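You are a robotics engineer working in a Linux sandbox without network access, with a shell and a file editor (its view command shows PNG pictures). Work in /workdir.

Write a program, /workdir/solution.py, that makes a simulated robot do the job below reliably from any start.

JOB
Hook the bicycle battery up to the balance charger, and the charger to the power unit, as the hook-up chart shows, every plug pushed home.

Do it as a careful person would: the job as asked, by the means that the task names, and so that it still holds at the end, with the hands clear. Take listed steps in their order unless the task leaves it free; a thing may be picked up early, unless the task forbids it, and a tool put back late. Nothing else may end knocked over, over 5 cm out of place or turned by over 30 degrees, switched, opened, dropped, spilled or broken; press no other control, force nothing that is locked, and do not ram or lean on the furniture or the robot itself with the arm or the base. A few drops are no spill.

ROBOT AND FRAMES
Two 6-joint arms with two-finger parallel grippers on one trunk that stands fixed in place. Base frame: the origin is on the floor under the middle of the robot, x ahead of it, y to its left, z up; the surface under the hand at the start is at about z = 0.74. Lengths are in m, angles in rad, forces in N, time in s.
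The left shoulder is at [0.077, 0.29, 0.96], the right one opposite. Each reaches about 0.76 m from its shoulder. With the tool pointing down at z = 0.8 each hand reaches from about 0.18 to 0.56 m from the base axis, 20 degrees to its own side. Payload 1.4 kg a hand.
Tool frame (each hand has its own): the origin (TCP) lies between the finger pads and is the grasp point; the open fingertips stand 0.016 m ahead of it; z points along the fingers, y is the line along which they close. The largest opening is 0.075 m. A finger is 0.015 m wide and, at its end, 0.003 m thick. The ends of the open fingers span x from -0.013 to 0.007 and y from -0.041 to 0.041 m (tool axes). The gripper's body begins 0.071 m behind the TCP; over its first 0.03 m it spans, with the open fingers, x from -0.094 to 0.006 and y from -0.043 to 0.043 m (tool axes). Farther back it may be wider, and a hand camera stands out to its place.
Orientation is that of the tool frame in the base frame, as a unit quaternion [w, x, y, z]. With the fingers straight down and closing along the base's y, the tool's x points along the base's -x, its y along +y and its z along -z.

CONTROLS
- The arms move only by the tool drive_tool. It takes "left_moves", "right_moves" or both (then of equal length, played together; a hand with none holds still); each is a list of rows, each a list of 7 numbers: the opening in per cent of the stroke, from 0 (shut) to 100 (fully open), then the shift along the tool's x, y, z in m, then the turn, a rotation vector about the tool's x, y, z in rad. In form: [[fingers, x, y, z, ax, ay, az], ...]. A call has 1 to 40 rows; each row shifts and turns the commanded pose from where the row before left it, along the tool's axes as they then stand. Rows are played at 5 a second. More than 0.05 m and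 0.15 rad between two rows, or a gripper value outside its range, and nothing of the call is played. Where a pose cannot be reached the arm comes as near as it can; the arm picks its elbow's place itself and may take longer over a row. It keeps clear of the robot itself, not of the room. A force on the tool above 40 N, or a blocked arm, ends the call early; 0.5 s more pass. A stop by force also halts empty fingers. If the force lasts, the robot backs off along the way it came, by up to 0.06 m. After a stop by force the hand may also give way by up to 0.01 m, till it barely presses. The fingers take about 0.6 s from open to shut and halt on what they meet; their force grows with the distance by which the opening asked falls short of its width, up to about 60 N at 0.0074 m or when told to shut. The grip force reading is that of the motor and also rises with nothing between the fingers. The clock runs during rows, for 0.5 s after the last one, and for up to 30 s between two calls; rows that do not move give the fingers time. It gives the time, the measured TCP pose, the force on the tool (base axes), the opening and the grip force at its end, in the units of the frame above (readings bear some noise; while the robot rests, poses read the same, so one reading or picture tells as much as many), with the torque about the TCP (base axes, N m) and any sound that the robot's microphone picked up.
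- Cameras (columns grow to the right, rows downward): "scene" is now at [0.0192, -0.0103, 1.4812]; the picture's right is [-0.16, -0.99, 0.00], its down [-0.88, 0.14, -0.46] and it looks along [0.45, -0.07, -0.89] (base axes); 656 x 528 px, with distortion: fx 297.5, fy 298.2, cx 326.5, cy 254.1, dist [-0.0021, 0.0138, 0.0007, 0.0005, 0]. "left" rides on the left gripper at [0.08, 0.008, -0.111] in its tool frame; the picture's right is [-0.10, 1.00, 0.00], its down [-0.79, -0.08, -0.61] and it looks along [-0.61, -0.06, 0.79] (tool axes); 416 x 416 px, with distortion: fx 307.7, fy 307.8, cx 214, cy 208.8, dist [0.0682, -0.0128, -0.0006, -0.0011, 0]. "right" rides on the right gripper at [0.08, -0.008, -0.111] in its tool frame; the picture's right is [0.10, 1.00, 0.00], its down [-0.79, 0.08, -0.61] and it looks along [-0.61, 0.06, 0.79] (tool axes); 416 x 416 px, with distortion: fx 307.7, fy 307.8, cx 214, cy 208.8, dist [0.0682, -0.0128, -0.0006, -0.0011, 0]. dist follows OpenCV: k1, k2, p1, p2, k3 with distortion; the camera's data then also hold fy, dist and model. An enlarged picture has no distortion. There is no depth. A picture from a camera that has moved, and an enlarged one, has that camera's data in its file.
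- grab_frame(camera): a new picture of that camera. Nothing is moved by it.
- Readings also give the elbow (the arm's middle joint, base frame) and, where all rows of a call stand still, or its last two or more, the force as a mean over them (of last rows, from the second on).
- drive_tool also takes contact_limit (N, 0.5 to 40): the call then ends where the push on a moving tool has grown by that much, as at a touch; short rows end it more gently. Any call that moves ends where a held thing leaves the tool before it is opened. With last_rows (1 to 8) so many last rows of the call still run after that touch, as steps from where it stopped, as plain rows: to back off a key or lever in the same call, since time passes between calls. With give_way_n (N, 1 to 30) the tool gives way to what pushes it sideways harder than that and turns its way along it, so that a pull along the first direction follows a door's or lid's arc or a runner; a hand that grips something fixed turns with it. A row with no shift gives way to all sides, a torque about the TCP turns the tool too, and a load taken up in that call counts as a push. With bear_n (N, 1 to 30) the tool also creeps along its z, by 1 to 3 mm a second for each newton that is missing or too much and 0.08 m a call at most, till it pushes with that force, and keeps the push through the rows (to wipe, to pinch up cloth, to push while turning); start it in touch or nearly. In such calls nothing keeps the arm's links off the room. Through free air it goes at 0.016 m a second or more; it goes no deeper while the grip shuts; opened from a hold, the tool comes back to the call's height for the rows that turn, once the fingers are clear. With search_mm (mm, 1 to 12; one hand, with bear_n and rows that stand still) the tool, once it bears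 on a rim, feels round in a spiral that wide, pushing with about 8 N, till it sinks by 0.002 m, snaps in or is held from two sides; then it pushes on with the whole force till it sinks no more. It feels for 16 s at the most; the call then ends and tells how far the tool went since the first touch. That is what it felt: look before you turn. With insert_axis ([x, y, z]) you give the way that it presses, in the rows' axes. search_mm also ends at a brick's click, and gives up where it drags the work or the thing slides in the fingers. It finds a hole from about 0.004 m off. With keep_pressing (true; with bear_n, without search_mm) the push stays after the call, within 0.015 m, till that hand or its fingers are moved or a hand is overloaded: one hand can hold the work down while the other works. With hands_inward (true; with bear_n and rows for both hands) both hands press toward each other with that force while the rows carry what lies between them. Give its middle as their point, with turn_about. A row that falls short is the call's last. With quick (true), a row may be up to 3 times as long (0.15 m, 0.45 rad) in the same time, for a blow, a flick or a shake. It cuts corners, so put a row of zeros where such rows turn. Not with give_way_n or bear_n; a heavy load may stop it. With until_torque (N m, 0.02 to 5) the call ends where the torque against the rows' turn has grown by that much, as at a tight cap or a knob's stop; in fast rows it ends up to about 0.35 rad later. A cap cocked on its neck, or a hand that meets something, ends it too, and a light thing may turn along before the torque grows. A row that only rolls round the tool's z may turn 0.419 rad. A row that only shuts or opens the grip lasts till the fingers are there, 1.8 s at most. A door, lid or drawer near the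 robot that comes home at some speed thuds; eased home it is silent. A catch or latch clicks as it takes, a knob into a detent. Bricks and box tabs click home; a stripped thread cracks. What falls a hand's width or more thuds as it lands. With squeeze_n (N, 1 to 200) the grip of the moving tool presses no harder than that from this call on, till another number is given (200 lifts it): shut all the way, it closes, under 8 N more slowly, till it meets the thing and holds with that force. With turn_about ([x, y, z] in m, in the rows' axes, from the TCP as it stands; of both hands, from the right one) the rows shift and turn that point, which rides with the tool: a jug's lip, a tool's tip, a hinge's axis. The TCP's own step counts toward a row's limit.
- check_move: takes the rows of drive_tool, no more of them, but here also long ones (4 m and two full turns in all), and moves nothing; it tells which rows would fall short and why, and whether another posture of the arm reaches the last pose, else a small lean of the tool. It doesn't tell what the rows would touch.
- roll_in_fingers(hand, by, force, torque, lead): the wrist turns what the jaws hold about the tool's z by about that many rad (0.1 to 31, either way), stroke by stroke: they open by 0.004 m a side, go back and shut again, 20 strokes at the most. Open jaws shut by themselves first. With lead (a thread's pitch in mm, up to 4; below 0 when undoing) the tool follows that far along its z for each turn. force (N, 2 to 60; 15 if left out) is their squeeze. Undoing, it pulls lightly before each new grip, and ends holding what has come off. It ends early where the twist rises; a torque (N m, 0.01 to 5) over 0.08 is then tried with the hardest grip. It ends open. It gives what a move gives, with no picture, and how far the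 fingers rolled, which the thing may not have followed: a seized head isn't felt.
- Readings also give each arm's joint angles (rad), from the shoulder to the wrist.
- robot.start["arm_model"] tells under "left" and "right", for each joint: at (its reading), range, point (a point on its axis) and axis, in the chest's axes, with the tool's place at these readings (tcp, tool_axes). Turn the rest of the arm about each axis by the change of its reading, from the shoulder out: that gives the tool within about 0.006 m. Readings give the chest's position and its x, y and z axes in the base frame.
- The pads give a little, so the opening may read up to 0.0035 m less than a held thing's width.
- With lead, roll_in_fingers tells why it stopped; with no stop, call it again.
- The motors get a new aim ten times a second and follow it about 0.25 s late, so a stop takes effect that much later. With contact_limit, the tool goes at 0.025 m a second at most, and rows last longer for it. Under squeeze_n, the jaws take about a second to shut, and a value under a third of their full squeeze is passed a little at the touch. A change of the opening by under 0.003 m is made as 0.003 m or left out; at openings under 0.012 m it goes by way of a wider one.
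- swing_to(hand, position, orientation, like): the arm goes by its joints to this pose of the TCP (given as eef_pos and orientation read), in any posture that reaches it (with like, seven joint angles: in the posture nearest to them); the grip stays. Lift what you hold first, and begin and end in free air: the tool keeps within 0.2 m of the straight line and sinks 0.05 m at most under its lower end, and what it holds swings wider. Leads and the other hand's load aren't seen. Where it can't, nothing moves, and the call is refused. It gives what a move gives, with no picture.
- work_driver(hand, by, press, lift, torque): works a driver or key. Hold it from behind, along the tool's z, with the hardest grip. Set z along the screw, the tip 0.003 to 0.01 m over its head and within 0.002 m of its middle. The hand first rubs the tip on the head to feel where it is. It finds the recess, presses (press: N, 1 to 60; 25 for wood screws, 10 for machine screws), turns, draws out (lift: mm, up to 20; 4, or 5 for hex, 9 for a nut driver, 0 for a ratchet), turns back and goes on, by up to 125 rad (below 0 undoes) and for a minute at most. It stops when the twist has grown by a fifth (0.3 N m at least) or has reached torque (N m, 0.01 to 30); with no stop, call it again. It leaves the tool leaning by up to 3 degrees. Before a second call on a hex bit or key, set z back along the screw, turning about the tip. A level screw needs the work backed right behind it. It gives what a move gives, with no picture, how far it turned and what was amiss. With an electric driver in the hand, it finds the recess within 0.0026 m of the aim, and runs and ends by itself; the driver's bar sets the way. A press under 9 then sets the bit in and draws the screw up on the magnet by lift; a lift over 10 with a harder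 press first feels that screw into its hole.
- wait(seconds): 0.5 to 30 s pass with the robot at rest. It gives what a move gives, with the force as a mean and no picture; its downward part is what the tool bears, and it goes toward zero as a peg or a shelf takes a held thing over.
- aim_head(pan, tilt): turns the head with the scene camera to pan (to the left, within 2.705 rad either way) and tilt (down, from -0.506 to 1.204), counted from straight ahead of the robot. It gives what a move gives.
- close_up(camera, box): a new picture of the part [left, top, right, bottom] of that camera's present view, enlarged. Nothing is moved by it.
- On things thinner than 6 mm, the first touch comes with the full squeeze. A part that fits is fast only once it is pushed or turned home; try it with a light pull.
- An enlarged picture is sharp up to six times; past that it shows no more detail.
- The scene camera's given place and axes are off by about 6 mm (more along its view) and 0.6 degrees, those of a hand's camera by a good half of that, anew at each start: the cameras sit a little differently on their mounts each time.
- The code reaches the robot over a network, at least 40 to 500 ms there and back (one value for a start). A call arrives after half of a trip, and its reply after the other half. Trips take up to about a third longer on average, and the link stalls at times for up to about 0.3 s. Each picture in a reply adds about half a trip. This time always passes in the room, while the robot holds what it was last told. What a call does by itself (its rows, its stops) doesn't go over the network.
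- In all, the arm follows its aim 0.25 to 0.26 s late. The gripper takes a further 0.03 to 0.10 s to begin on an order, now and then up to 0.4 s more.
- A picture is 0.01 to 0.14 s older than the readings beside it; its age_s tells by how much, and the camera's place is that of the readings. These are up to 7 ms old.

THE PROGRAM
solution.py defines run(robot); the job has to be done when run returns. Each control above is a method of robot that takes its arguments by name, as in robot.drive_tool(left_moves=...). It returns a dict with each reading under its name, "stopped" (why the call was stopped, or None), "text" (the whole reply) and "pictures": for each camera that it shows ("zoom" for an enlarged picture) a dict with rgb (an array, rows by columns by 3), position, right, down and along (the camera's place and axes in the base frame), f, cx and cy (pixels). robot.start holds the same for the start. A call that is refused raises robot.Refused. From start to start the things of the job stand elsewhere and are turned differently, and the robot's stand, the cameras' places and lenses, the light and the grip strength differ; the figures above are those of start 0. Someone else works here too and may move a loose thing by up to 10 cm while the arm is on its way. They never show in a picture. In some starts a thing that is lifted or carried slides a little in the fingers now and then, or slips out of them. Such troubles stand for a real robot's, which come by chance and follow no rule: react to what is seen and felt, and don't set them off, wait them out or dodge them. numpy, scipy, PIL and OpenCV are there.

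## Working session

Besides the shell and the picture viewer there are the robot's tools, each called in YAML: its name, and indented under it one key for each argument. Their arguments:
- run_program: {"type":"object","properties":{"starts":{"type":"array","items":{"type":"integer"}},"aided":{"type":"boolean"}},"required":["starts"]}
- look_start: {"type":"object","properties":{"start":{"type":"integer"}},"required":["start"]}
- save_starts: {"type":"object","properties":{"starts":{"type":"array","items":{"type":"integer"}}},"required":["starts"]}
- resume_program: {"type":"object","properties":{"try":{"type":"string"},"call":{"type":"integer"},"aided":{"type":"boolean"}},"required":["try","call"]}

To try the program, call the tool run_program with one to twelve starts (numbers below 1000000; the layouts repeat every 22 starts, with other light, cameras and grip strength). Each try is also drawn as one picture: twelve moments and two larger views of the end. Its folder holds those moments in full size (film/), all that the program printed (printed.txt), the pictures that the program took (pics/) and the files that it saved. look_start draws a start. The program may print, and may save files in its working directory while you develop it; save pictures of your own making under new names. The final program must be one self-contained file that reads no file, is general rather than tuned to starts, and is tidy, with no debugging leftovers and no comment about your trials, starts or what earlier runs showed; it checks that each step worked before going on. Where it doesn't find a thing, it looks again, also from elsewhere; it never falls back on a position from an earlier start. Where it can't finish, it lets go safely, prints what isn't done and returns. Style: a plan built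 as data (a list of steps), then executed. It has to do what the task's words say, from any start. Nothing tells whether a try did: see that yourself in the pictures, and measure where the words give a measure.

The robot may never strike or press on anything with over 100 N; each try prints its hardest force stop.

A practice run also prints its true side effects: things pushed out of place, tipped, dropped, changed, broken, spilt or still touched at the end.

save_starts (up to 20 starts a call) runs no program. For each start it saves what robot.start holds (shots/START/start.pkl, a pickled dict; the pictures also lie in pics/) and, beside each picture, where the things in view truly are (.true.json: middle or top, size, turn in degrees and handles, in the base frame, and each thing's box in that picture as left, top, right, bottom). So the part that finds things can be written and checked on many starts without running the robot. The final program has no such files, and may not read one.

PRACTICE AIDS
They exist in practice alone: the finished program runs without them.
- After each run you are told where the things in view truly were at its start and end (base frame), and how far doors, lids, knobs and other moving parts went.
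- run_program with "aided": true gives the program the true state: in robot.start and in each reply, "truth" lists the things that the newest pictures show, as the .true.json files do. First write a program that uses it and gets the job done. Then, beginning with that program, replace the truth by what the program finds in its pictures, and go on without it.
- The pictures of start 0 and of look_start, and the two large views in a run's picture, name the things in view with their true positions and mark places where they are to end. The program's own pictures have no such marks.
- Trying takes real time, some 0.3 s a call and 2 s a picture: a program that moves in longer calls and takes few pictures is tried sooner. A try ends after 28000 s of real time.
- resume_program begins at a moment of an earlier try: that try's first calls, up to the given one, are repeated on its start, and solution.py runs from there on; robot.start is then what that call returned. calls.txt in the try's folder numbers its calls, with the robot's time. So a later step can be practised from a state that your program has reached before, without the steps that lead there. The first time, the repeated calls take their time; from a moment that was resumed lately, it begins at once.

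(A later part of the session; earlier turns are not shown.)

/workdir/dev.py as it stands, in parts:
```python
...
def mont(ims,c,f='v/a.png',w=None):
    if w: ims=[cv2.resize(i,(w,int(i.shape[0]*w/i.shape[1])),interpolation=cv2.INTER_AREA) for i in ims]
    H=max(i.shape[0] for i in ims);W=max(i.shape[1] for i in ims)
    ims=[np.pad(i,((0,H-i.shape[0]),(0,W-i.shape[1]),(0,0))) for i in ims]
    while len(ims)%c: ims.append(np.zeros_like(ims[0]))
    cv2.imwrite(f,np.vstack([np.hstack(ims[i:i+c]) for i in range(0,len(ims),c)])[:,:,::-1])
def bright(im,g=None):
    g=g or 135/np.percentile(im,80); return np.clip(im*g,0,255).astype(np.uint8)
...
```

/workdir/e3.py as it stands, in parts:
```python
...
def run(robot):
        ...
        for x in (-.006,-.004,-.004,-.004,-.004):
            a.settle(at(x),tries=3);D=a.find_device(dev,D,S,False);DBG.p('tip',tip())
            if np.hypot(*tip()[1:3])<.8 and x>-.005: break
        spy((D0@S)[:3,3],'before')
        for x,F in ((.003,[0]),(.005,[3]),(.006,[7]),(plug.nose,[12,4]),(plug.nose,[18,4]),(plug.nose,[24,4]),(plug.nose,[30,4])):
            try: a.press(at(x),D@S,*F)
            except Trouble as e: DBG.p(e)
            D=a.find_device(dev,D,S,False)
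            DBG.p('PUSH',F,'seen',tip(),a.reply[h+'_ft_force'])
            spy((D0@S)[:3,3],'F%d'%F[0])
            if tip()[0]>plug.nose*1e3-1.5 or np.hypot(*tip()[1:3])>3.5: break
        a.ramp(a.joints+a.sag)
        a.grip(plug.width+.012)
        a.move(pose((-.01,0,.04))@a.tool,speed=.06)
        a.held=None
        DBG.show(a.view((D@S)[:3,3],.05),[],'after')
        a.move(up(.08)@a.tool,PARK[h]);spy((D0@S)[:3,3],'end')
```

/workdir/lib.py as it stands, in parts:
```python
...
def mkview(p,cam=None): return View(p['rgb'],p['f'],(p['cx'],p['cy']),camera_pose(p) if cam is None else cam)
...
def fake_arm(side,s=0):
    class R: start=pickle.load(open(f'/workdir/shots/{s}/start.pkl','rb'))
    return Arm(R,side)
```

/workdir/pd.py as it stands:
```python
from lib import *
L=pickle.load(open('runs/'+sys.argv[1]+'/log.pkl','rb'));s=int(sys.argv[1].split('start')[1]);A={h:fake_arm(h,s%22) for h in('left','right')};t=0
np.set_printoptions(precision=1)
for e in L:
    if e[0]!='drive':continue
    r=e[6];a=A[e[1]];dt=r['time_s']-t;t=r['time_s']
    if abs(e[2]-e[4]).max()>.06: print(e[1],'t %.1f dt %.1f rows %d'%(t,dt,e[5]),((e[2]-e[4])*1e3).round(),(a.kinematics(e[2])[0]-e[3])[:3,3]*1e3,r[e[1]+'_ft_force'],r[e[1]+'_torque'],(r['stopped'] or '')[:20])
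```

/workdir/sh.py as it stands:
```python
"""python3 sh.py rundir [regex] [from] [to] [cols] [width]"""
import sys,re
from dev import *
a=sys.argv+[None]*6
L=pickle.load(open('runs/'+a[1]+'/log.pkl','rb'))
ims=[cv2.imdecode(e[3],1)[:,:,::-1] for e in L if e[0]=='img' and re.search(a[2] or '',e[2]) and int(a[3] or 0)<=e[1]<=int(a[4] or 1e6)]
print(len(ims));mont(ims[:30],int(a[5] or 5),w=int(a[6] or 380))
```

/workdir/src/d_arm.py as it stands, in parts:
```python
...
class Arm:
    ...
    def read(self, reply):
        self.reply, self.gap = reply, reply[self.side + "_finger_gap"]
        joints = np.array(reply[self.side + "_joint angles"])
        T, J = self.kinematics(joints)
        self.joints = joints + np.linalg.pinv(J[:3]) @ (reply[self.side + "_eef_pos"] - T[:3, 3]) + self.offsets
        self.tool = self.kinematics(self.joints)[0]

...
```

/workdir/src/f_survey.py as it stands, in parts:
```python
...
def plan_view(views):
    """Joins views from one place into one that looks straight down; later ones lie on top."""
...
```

View /workdir/v/a.png

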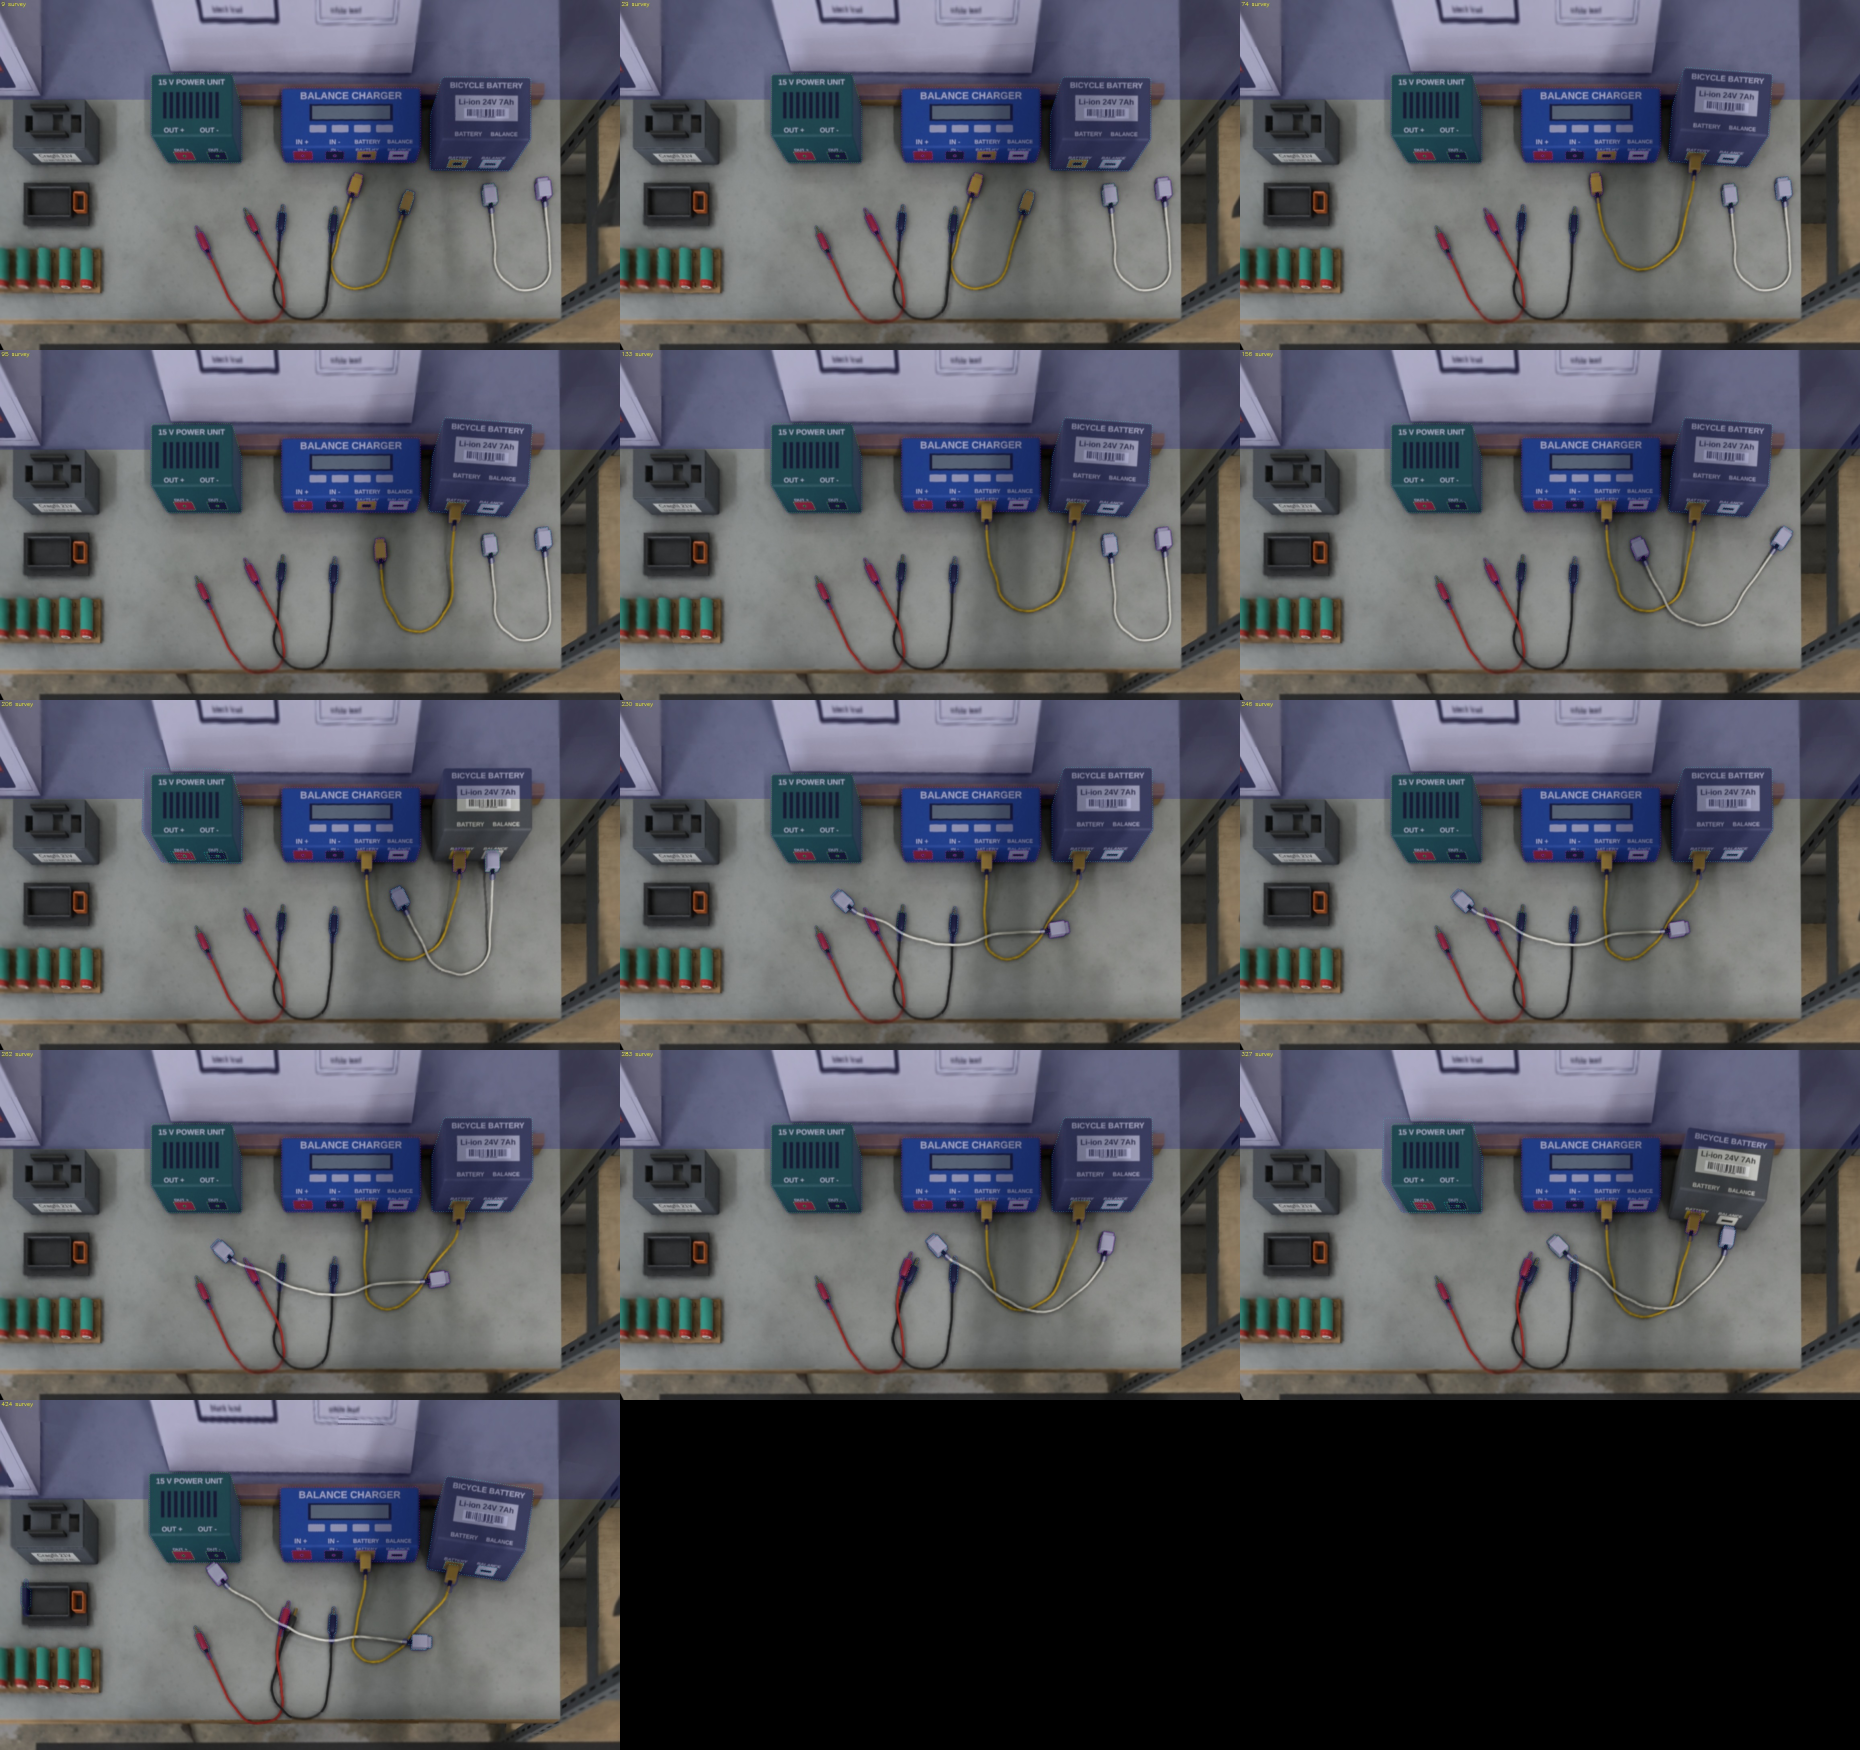

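```bash
cd /workdir && ls runs/015_start0/pics | head -8; ls runs/015_start0/pics | wc -l; ls runs/015_start0/pics | tail -4; cat runs/015_start0/pics/$(ls runs/015_start0/pics | grep json | sed -n 6p); echo; grep -E 'STEP|CHOICE|TROUBLE|TEXT|check|PUSH|survey battery|clearance' runs/015_start1/notes.txt | cut -c1-220; du -sh runs; df -h /workdir | tail -1
```

```text
000_left.json
000_left.png
000_right.json
000_right.png
000_scene.json
000_scene.png
005_scene.json
005_scene.png
350
466_zoom.json
466_zoom.png
467_zoom.json
467_zoom.png
{"position": [0.0268, 0.0036, 1.4879], "right": [0.0493, -0.9988, 0.0], "down": [-0.8405, -0.0415, -0.5402], "along": [0.5396, 0.0266, -0.8415], "f": 431.3, "cx": 336.1, "cy": 236.0, "age_s": 0.032}
[0 0] STEP raise_arm left
[1 4] STEP raise_arm right
[2 7] STEP look
[9 7] survey battery 0.87 [ 515.45 -238.68] 1.87
[9 7] STEP calibrate left
[15 28] STEP calibrate right
[21 38] STEP look
[25 38] survey battery 0.86 [ 515.51 -238.7 ] 1.89
[25 38] STEP plug_in battery white
[26 38] check every row is in reach
[26 38] CHOICE (('battery', 'white'), 'right', 0, True) tilt 38.00 cost 0.49 crowd 0.00 [ 458.44 -295.8 ] 2.41
[41 61] clearance 6.35
[50 70] PUSH 8
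[52 73] PUSH 14
[54 78]    TEXT None ['heard: snap']
[54 78] PUSH 20
[63 85] survey battery 0.71 [ 515.63 -238.73] 1.90
[63 85] STEP plug_in charger white
[64 85] check every row is in reach
[64 85] CHOICE (('charger', 'white'), 'right', 0, True) tilt 30.00 cost 0.48 crowd 0.00 [ 452.62 -202.22] 2.29
[79 108] clearance 5.69
[89 118] PUSH 8
[91 121] PUSH 14
[93 126]    TEXT None ['heard: snap']
[93 126] PUSH 20
[102 133] survey battery 0.73 [ 515.57 -238.67] 1.92
[102 133] STEP plug_in charger yellow
[103 133] check every row is in reach
[103 133] CHOICE (('charger', 'yellow'), 'right', 0, True) tilt 30.00 cost 0.54 crowd 0.04 [382.81 -41.54] -0.96
[118 155] clearance 6.57
[131 167] PUSH 8
[133 170] PUSH 14
[135 175]    TEXT None ['heard: snap']
[135 175] PUSH 20
[144 182] survey battery 0.73 [ 515.57 -238.69] 1.91
[144 182] STEP plug_in battery yellow
[145 182] check every row is in reach
[145 182] CHOICE (('battery', 'yellow'), 'right', 0, True) tilt 38.00 cost 0.51 crowd 0.02 [ 381.92 -134.84] -1.26
[159 203] clearance 5.31
[167 211]    TEXT None ['heard: pop']
[177 220] PUSH 8
[179 224] PUSH 14
[181 228]    TEXT None ['heard: snap']
[181 228] PUSH 20
[190 236] survey battery 0.44 [542.07 232.61] 0.02
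[197 236] survey battery 0.45 [543.75 230.33] -0.02
[204 236] survey battery 0.48 [539.92 231.24] 0.15
[204 236] TROUBLE plug_in no hand can get at the yellow plug
[211 236] survey battery 0.46 [542.2  232.68] 0.17
[211 236] TROUBLE plug_in no hand can get at the yellow plug
[215 236] survey battery 0.45 [542.14 232.63] 0.09
[215 236] TROUBLE plug_in no hand can get at the yellow plug
[219 236] survey battery 0.61 [ 517.9  -235.89] 0.00
[219 236] STEP plug_in charger black
[220 236] check every row is in reach
[220 236] CHOICE (('charger', 'black'), 'left', 0, True) tilt 30.00 cost 0.53 crowd 0.00 [402.51  18.14] 0.78
[234 292] clearance 7.24
[252 308] PUSH 8
[254 311] PUSH 14
[256 315]    TEXT None ['heard: snap']
[256 315] PUSH 20
[265 324] survey battery 0.45 [542.07 232.57] 0.07
[272 324] survey battery 0.35 [505.9 213.2] 0.08
[279 324] survey battery 0.48 [540.05 231.28] 0.20
[279 324] STEP plug_in charger red
[280 324] check every row is in reach
[280 324] CHOICE (('charger', 'red'), 'left', 0, True) tilt 30.00 cost 0.53 crowd 0.03 [400.04 183.81] -5.02
[287 348]    TEXT stopped in row 2 (left hand): the force on the tool passed its limit at 40 N (the readings are from after the stop); the commanded pose is now the measured one []
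[287 348] TROUBLE plug_in stopped in row 2 (left hand): the force on the tool passed its limit at 40 N (the readings are from after the stop); the commanded pose is now the measured one
[296 353] survey battery 0.63 [ 517.95 -235.83] -0.01
[297 353] check every row is in reach
[297 353] CHOICE (('charger', 'red'), 'left', 0, True) tilt 30.00 cost 0.65 crowd 0.03 [403.64 186.95] -5.47
[312 376] clearance 10.33
[324 388] clearance 10.42
[342 403] PUSH 8
[344 406] PUSH 14
[346 410]    TEXT None ['heard: snap']
[346 410] PUSH 20
[355 419] survey battery 0.44 [542.06 232.63] 0.04
[362 419] survey battery 0.45 [543.8  230.33] -0.05
[362 419] STEP plug_in power unit red
[363 419] check every row is in reach
[363 419] CHOICE (('power unit', 'red'), 'left', 0, True) tilt 35.00 cost 0.46 crowd 0.00 [418.88 276.6 ] 38.45
[378 444] clearance 7.47
[386 451] PUSH 8
[388 455] PUSH 14
[390 459]    TEXT None ['heard: snap']
[390 459] PUSH 20
[402 467] survey battery 0.61 [ 517.76 -235.77] 0.01
[402 467] STEP plug_in power unit black
[403 467] check every row is in reach
[403 467] CHOICE (('power unit', 'black'), 'left', 0, True) tilt 35.00 cost 0.47 crowd 0.00 [400.92 111.59] 2.19
[418 488] clearance 5.76
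[433 501] PUSH 8
[435 504] PUSH 14
[437 509]    TEXT None ['heard: snap']
[437 509] PUSH 20
[446 517] survey battery 0.62 [ 518.01 -235.9 ] -0.01
[446 517] STEP plug_in battery white
[446 517] STEP plug_in charger white
[447 517] check every row is in reach
[447 517] CHOICE (('charger', 'white'), 'right', 0, True) tilt 30.00 cost 1.20 crowd 0.59 [489.62 -92.2 ] 18.70
[462 537] clearance 6.12
[475 550] PUSH 8
[477 553] PUSH 14
[479 558]    TEXT None ['heard: snap']
[479 558] PUSH 20
[488 566] survey battery 0.61 [ 518.04 -235.88] -0.00
[488 566] STEP plug_in charger yellow
[488 566] STEP plug_in battery yellow
[488 566] STEP plug_in charger black
[488 566] STEP plug_in charger red
[488 566] STEP plug_in power unit red
[488 566] STEP plug_in power unit black
638M	runs
/dev/vda        252G  2.2G   79G   3% /
```

```bash
cd /workdir && python3 sh.py 015_start1 survey 20 9999 4 480
```

```text
14
```

View /workdir/v/a.png

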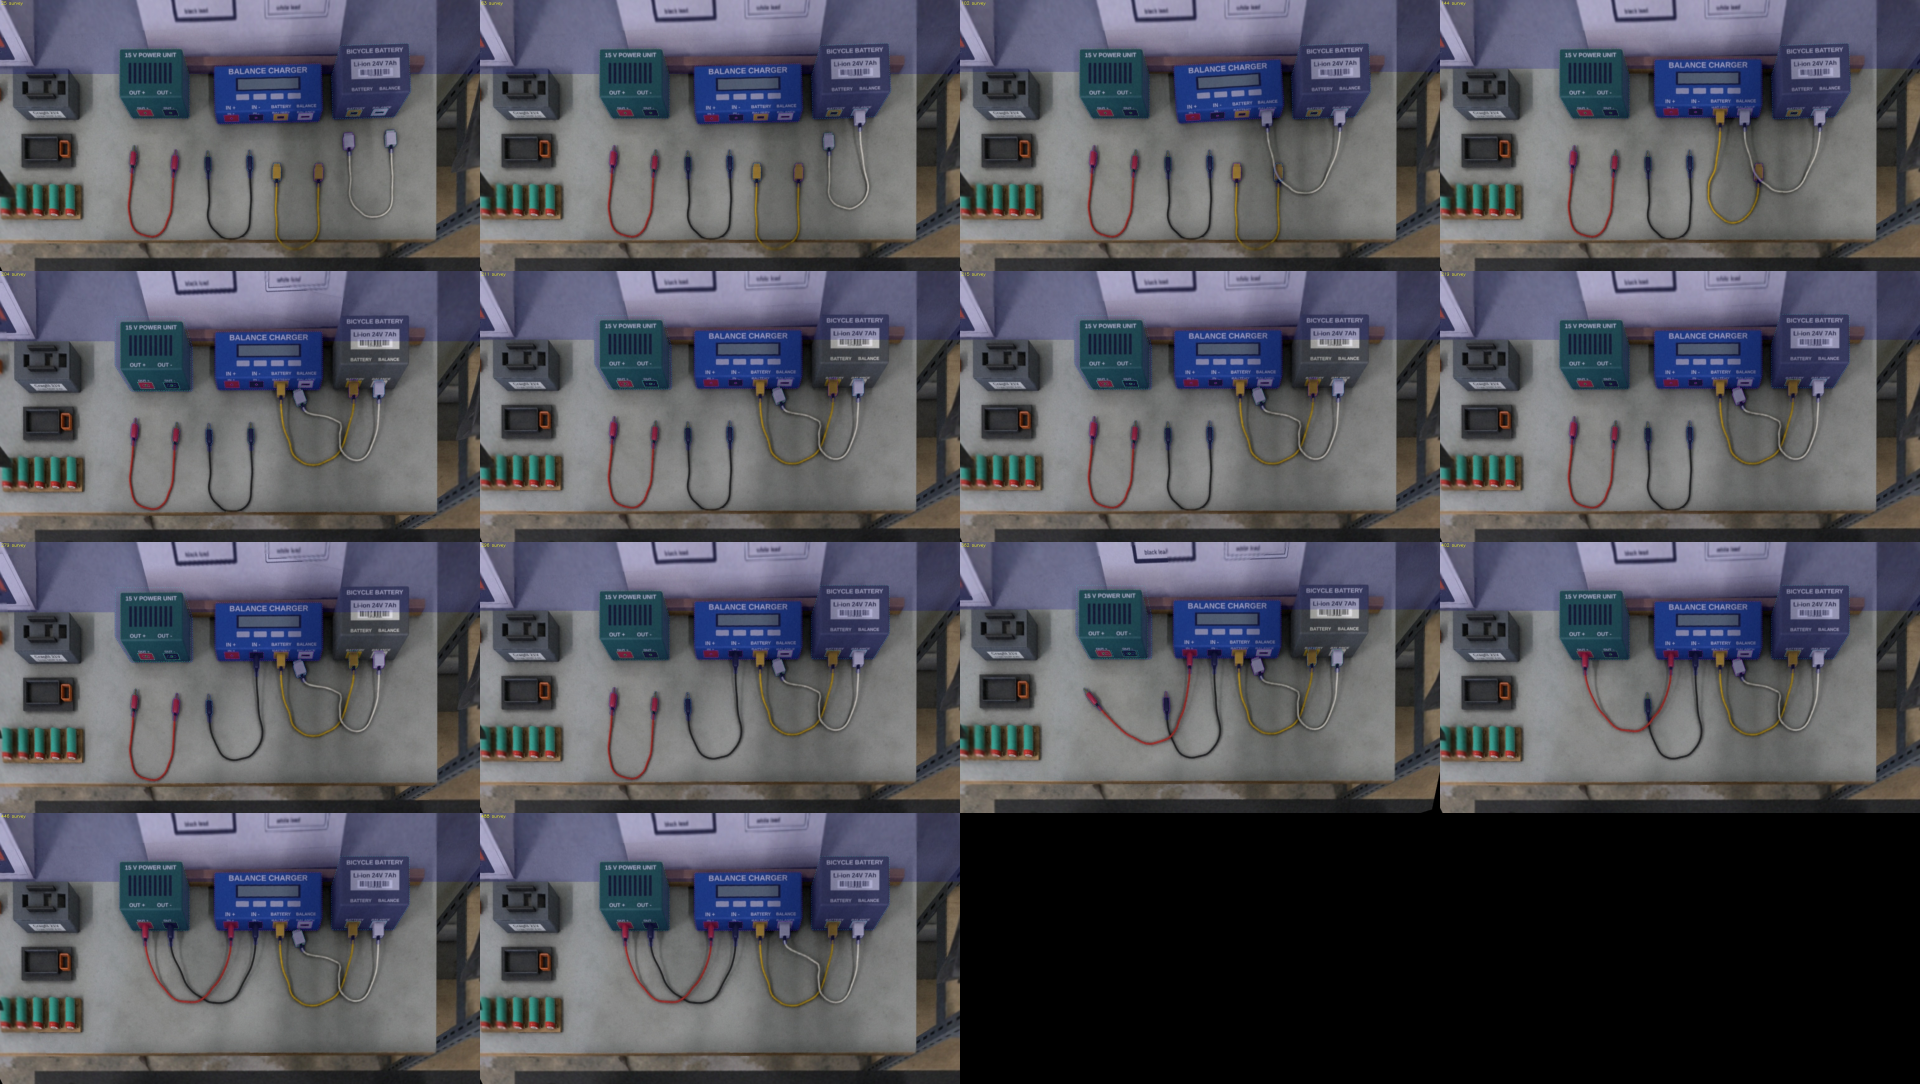

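```bash
cd /workdir && awk -F'[][ ]' '($2>144 && $2<182) || ($2>=280 && $2<347)' runs/015_start1/notes.txt | grep -v -E 'loose|socket|survey' | cut -c1-160; python3 sh.py 015_start1 'plug|held|device' 145 182 5 380; python3 pd.py 015_start1 | awk '$3>340 && $3<350'
```

```text
[145 182] check every row is in reach
[145 182] CHOICE (('battery', 'yellow'), 'right', 0, True) tilt 38.00 cost 0.51 crowd 0.02 [ 381.92 -134.84] -1.26
[147 191] plug 0.56 [-1.74  4.21  0.36 -0.06  0.45  0.35]
[149 193]    settle [-0.17 -0.62 -0.66]
[150 193] plug 0.54 [-0.97  0.4   0.11 -0.04 -0.03 -0.14]
[153 196] plug 0.69 [-0.55 -0.11 -3.15 -0.15  0.17 -0.06]
[153 196] grasp miss [ 0.67 -0.33  0.29  0.18 -0.08 -0.08]
[154 198] gap 17.40
[156 199] held 0.80 [-1.48 -0.03 -0.   -0.19 -0.02  0.07] slid 0.80 [-0.98 -0.02 -0.2  -0.18  0.06  0.07] 16.90
[158 203] device 0.88 [-2.02 -8.2  -1.29 -0.74  0.42 -1.09]
[158 203]    tip [-35.02  13.72  10.86   2.11  -0.83   1.38]
[159 203] held 0.85 [-0.01 -0.03 -0.   -0.14  0.18  0.01] slid 0.84 [ 0.3  -0.02 -0.15 -0.15  0.47  0.02] 16.90
[159 203] clearance 5.31
[161 205] device 0.75 [-0.15 -2.   -1.54 -0.24  1.41  0.4 ]
[161 205]    tip [-10.83   8.05   1.54   1.28  -1.72   0.25]
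[162 207]    settle [-0.02  2.83 -1.69]
[163 208]    settle [ 0.82  1.18 -0.2 ]
[164 208]    settle [0.2  1.09 0.  ]
[165 208] device 0.70 [-0.42 -0.63  0.39  0.08  0.32  0.09]
[165 208]    tip [-3.36  1.91 -0.42  0.48 -0.25  0.06]
[166 210]    settle [-1.28 -1.74 -1.03]
[167 211]    TEXT None ['heard: pop']
[167 211]    settle [-0.97 -2.24 -0.88]
[168 212]    settle [-1.49 -4.04 -0.77]
[169 212] device 0.63 [0.06 2.37 0.38 0.25 0.43 0.16]
[169 212]    tip [-5.72 -6.77 -1.57 -1.    0.06 -0.62]
[170 213]    settle [-1.02 -2.71 -1.27]
[171 214]    settle [-0.54 -1.22  0.05]
[172 215]    settle [-0.19  0.45 -0.37]
[173 215] device 0.76 [-0.11  1.28 -0.9   0.02  0.34  0.42]
[173 215]    tip [-4.11 -0.66  0.38 -0.   -0.13 -0.21]
[176 218] device 0.74 [ 0.58 -2.17  0.24  0.03 -0.1  -0.1 ]
[176 218]    tip [ 0.03  0.2   0.03 -0.37  0.74 -0.14]
[177 220] PUSH 8
[178 220] device 0.71 [ 0.26 -1.31 -0.19  0.09 -0.03 -0.15]
[178 220]    tip [ 1.92  0.76  0.13 -0.2   1.15  0.44]
[179 224] PUSH 14
[180 224] device 0.75 [ 3.19  1.74  0.07 -0.18  0.03 -1.97]
[180 224]    tip [3.   0.54 0.27 0.5  0.39 2.29]
[181 228]    TEXT None ['heard: snap']
[181 228] PUSH 20
[280 324] check every row is in reach
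[280 324] CHOICE (('charger', 'red'), 'left', 0, True) tilt 30.00 cost 0.53 crowd 0.03 [400.04 183.81] -5.02
[282 342] plug 0.94 [ 9.07 10.25  1.3   0.01  0.15 -0.6 ]
[284 345]    settle [-0.11  0.96  0.44]
[285 345] plug 0.77 [-0.49  2.73 -0.83  0.27  0.22  0.1 ]
[287 348]    TEXT stopped in row 2 (left hand): the force on the tool passed its limit at 40 N (the readings are from after the stop); the commanded pose is now
[287 348] TROUBLE plug_in stopped in row 2 (left hand): the force on the tool passed its limit at 40 N (the readings are from after the stop); the commanded pos
[297 353] check every row is in reach
[297 353] CHOICE (('charger', 'red'), 'left', 0, True) tilt 30.00 cost 0.65 crowd 0.03 [403.64 186.95] -5.47
[299 363] plug 0.92 [ 5.81  7.27  1.21  0.05  0.21 -0.17]
[301 366]    settle [1.26 0.11 1.06]
[302 367]    settle [-0.43 -0.25 -1.97]
[303 367] plug 0.76 [-1.34  1.84 -2.15  0.21  0.35  0.13]
[306 370] plug 0.79 [ 0.05  0.48 -3.47  0.03 -0.53 -0.05]
[306 370] grasp miss [-2.25 -0.3   0.32 -0.03  1.02 -0.02]
[307 371] gap 10.60
[309 372] held 0.64 [ 1.09  0.06  0.02  0.01 -1.    0.13] slid 0.61 [ 0.63  0.17  0.21  0.02 -0.98 -0.06] 10.60
[311 376] device 0.95 [ 0.21 -1.26 -2.53  0.01 -0.18 -0.04]
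[311 376]    tip [-42.     2.54   7.97   0.28   0.77  -0.41]
[312 376] held 0.69 [ 0.22 -0.18 -0.   -0.02  0.18  0.26] slid 0.67 [ 0.45  0.08 -0.22  0.01 -0.25 -0.43] 10.60
[312 376] clearance 10.33
[314 379] device 0.99 [-0.14  5.29 -1.81 -0.03 -0.1   0.38]
[314 379]    tip [-11.74  -6.     0.89  -0.1   -0.07  -0.32]
[315 380]    settle [-1.26  0.58 -1.53]
[316 381]    settle [ 0.44 -0.04  1.01]
[317 382]    settle [-0.3  -0.53 -0.63]
[318 382] device 0.96 [-0.52 -0.18 -0.51 -0.01 -0.   -0.18]
[318 382]    tip [-3.8  -0.45 -0.14  0.17  0.02  0.02]
[321 384] device 0.98 [ 2.12  3.45  0.84 -0.03 -0.17 -0.02]
[321 384]    tip [-0.72 -2.15 -2.58  0.49  0.45 -0.05]
[324 388] held 0.69 [ 0.11  0.   -0.   -0.03 -0.02  0.1 ] slid 0.70 [ 0.29  0.04 -0.16 -0.02 -0.3  -0.02] 10.60
[324 388] clearance 10.42
[326 390] device 0.98 [-1.06 -2.89 -0.51 -0.07  0.18 -0.07]
[326 390]    tip [-11.19   2.32  -0.13  -0.04  -0.11   0.26]
[327 391]    settle [ 0.17 -0.25 -1.52]
[328 392]    settle [ 0.19 -0.52  0.9 ]
[329 393]    settle [ 0.39 -0.33  0.  ]
[330 393] device 0.98 [ 0.08  0.64  0.77 -0.01 -0.08  0.03]
[330 393]    tip [-3.68 -0.98 -0.74  0.11  0.05 -0.07]
[331 394]    settle [-0.67 -0.21 -1.57]
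[332 395]    settle [-0.24  0.29 -0.74]
[333 396]    settle [-0.25  0.08 -0.56]
[334 396] device 0.99 [ 0.45  0.    0.49 -0.03 -0.    0.02]
[334 396]    tip [-4.7   0.21 -1.06  0.06  0.02  0.14]
[335 397]    settle [-1.49  0.07 -1.06]
[336 398]    settle [-1.1   0.47 -1.08]
[337 399]    settle [-0.3   0.51 -0.62]
[338 399] device 0.99 [-0.07  0.15  0.01 -0.05  0.02  0.02]
[338 399]    tip [-4.27  0.37 -0.75 -0.04  0.15  0.01]
[341 401] device 0.99 [ 0.69  2.25 -0.67  0.1  -0.08  0.02]
[341 401]    tip [2.3  0.13 0.02 0.36 0.37 0.01]
[342 403] PUSH 8
[343 403] device 1.00 [-0.52  1.22 -0.8   0.15 -0.02 -0.04]
[343 403]    tip [10.2   0.14 -0.18  0.65  1.07 -0.35]
[344 406] PUSH 14
[345 406] device 1.00 [ 0.37 -0.28  0.11 -0.05 -0.07  0.11]
[345 406]    tip [10.97  0.13 -0.23  0.44  0.79 -0.21]
[346 410]    TEXT None ['heard: snap']
[346 410] PUSH 20
14
```

View /workdir/v/a.png

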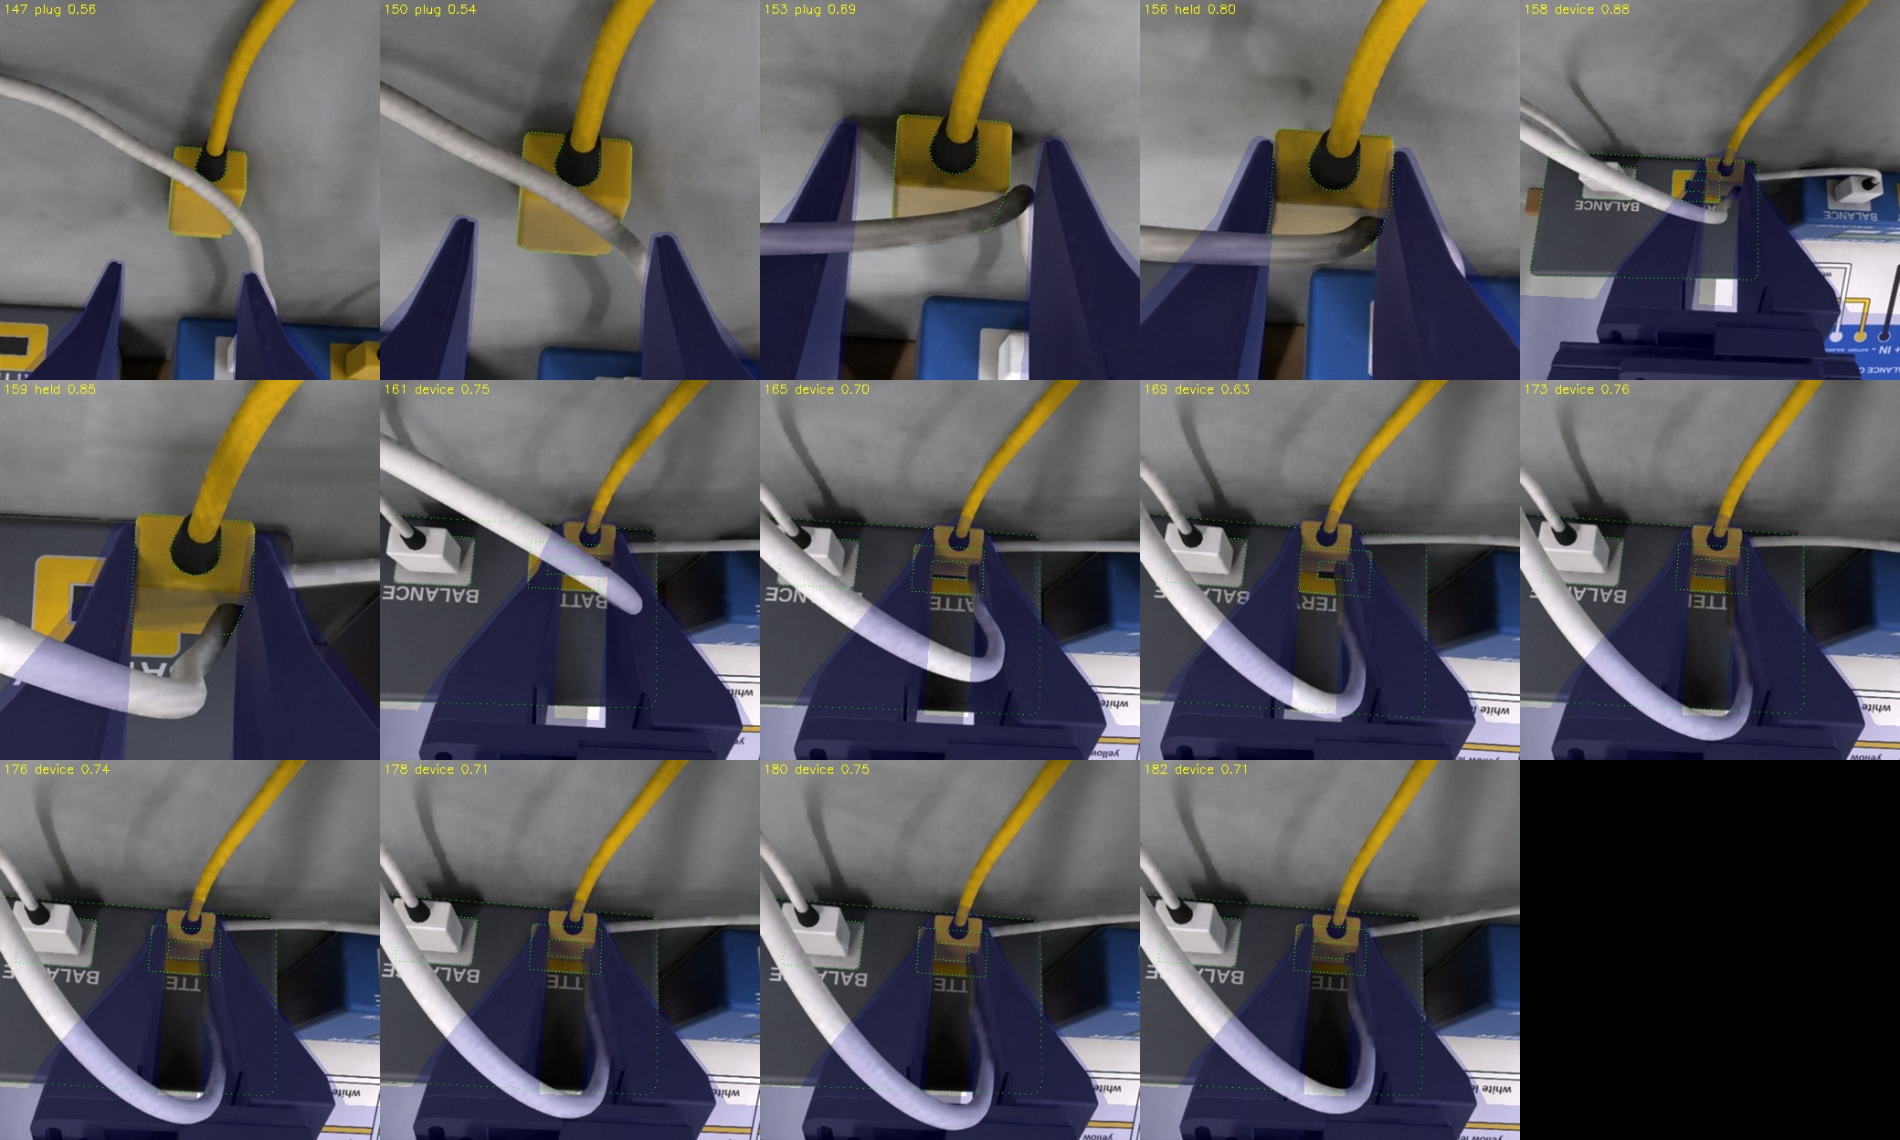

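```bash
cd /workdir && cat lay.py | head -30; python3 - <<'E'
from lib import *
import json
ims=[]
for s in range(22):
    st=pickle.load(open(f'shots/{s}/start.pkl','rb'))
    v=plan_view([mkview(st['pictures']['scene'])])
    im=bright(v.rgb)[150:,100:].copy(); cv2.putText(im,str(s),(10,60),0,2,(255,255,0),3); ims.append(im)
mont(ims,4,w=490)
L=pickle.load(open('runs/015_start1/log.pkl','rb'))
for e in L:
    if e[0]=='drive' and 341<e[6]['time_s']<352: print(e[1],e[6]['time_s'],e[5],((e[2]-e[4])*1e3).round(),e[3][:3,3]*1e3,e[6][e[1]+'_ft_force'],e[6][e[1]+'_torque'],e[6][e[1]+'_finger_gap'],e[6]['stopped'])
E
sed -n 286,289p runs/015_start1/calls.txt | cut -c1-600
```

```text
import json,glob,pickle
for s in range(24):
    th={}
    for c in ['scene','left','right']:
        for t in json.load(open(f'shots/{s}/pics/000_{c}.true.json'))['things']:
            th[(t['name'],tuple(t.get('centre',t.get('top',[0]))))]=t
    d=pickle.load(open(f'shots/{s}/start.pkl','rb'))
    print('---',s,d['chest position'],d['chest axes'][0],d['head pan, tilt'],d['left_eef_pos'],d['right_eef_pos'])
    for k in sorted(th):
        t=th[k]
        if 'lead' in k[0]: continue
        print('  ',k[0],k[1],t.get('size'),t.get('yaw'),t.get('tilt'))
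left 342.3 17 [ 8. 10.  0.  6. -5. 10.  8.] [395.2  186.09 789.28] [0.1, 0.7, 0.9] [-0.01, 0.01, -0.05] 0.0237 None
left 344.1 5 [ -3.  10.   0.  -8. -12. -10.  -8.] [402.34 195.16 773.73] [-1.8, -0.3, 0.8] [0.03, 0.02, 0.06] 0.0237 None
left 345.1 2 [  1. -10.   0.   2. -16.  -9.  -8.] [402.88 194.87 774.65] [1.2, -0.3, -1.0] [0.01, 0.01, 0.08] 0.0237 None
left 346.9 5 [  1.   8.   0.   8. -14.  -2.  -5.] [403.85 197.49 759.1 ] [-0.5, -1.2, 2.3] [0.03, 0.03, 0.01] 0.0237 None
left 347.8 2 [  1.  25.   0.  13. -11.  -3.  -1.] [401.42 197.49 755.54] [-0.5, -0.1, 2.0] [0.0, 0.04, -0.04] 0.0237 stopped in row 2 (left hand): the force on the tool passed its limit at 40 N (the readings are from after the stop); the commanded pose is now the measured one
left 349.6 6 [  5. -14.   0.   0.   9.   8.  10.] [398.72 197.07 798.13] [2.0, 0.6, -1.3] [-0.03, -0.01, -0.01] 0.0237 None
286 346.9 s drive_tool
287 347.8 s drive_tool
288 349.6 s drive_tool
289 353.0 s drive_tool
```

View /workdir/v/a.png

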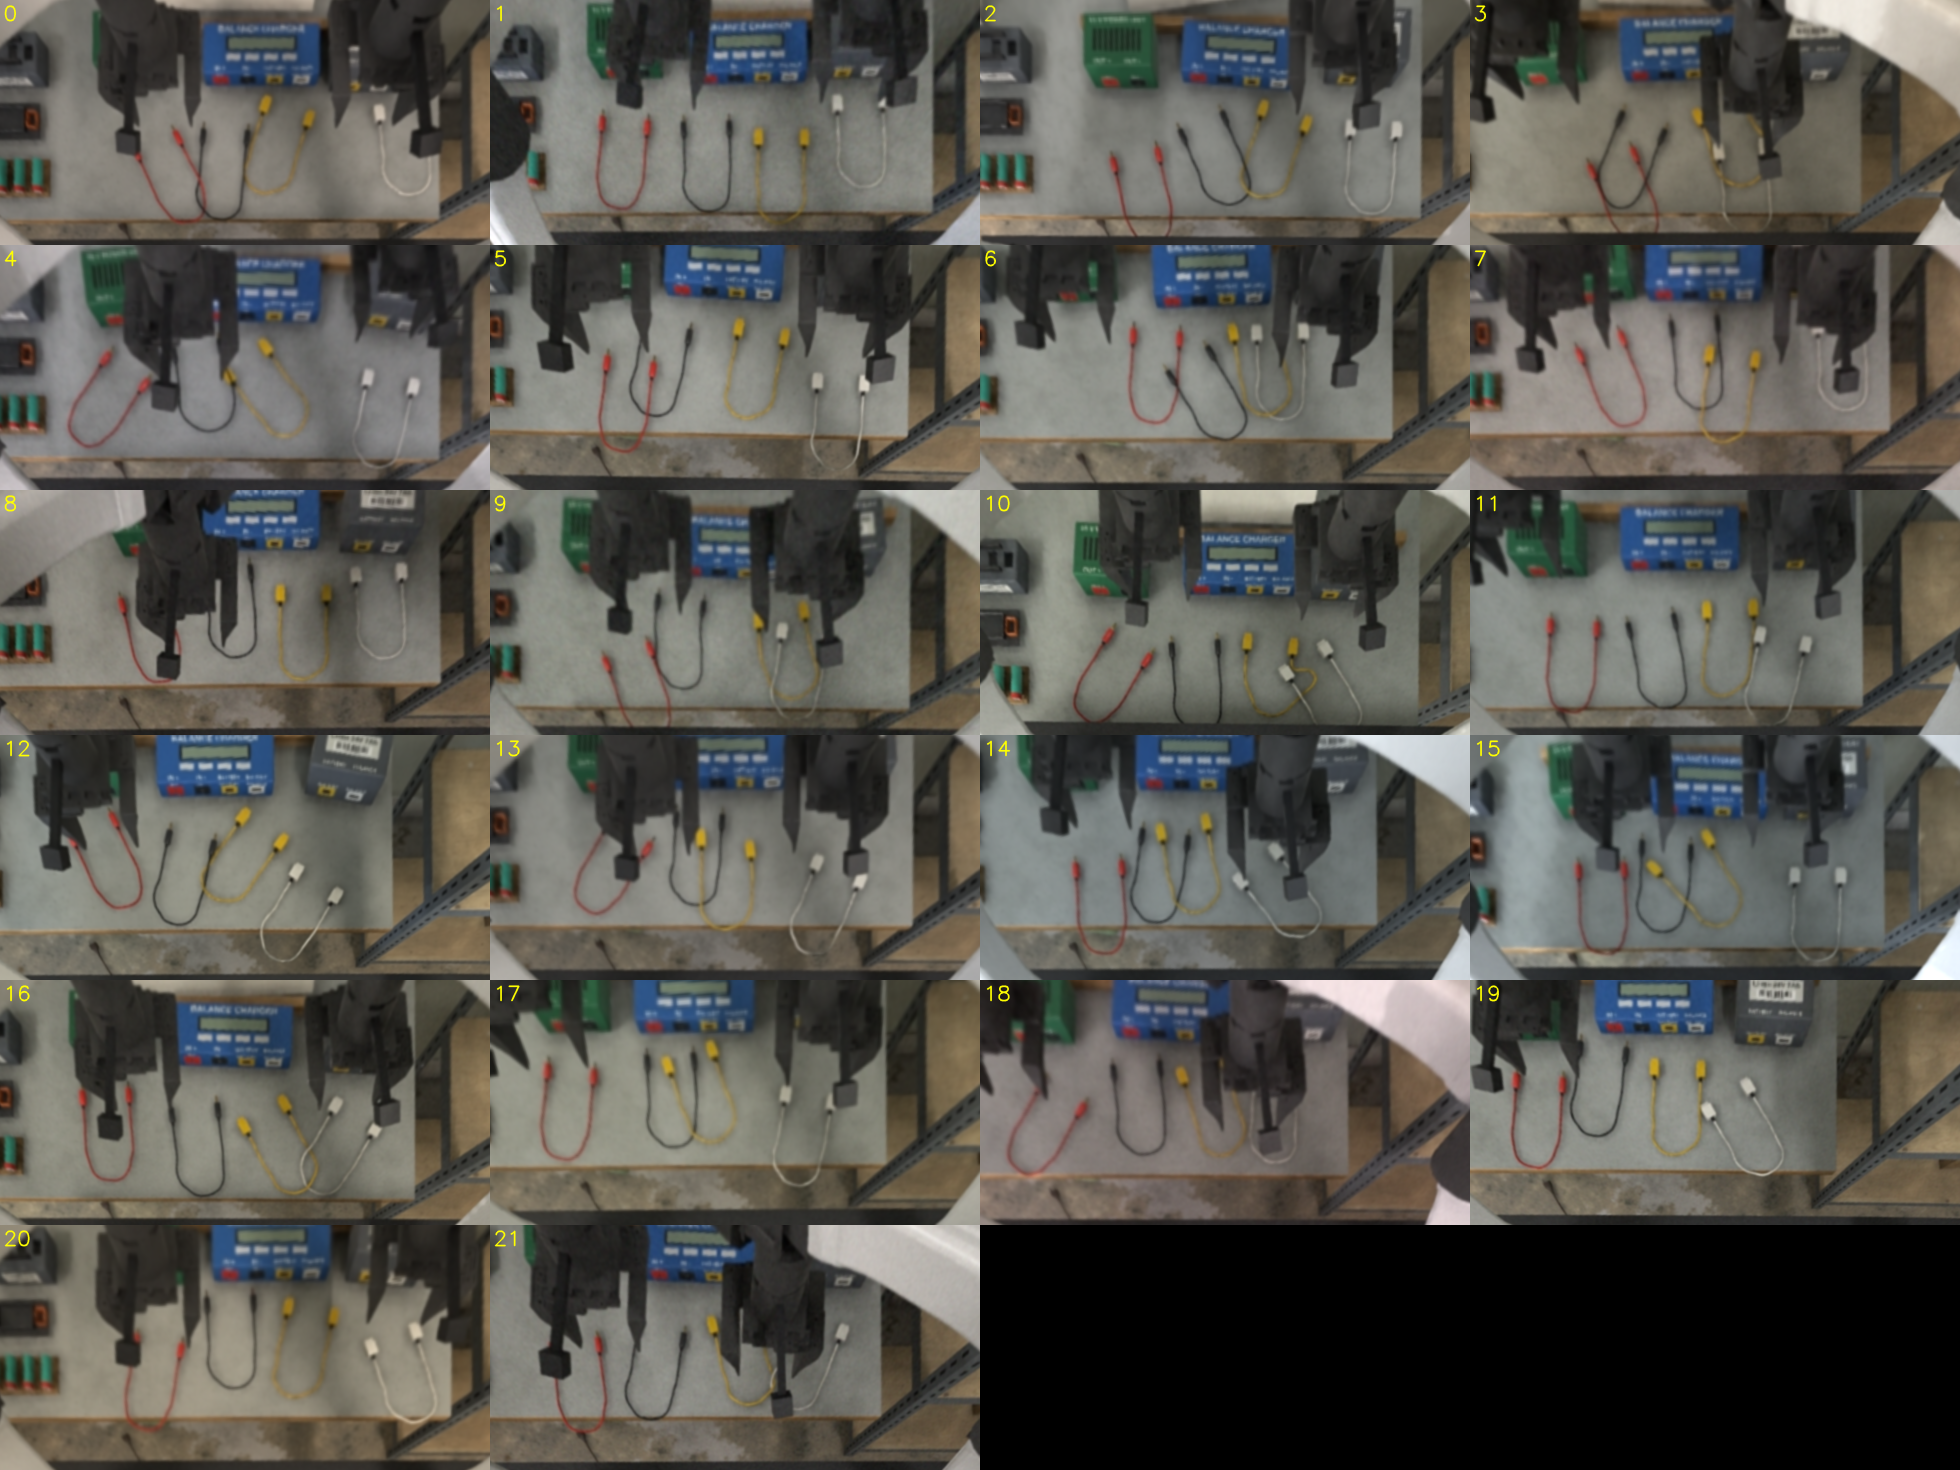

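```bash
cd /workdir && python3 sh.py 015_start0 'plug|held' 157 300 6 310
```

```text
25
```

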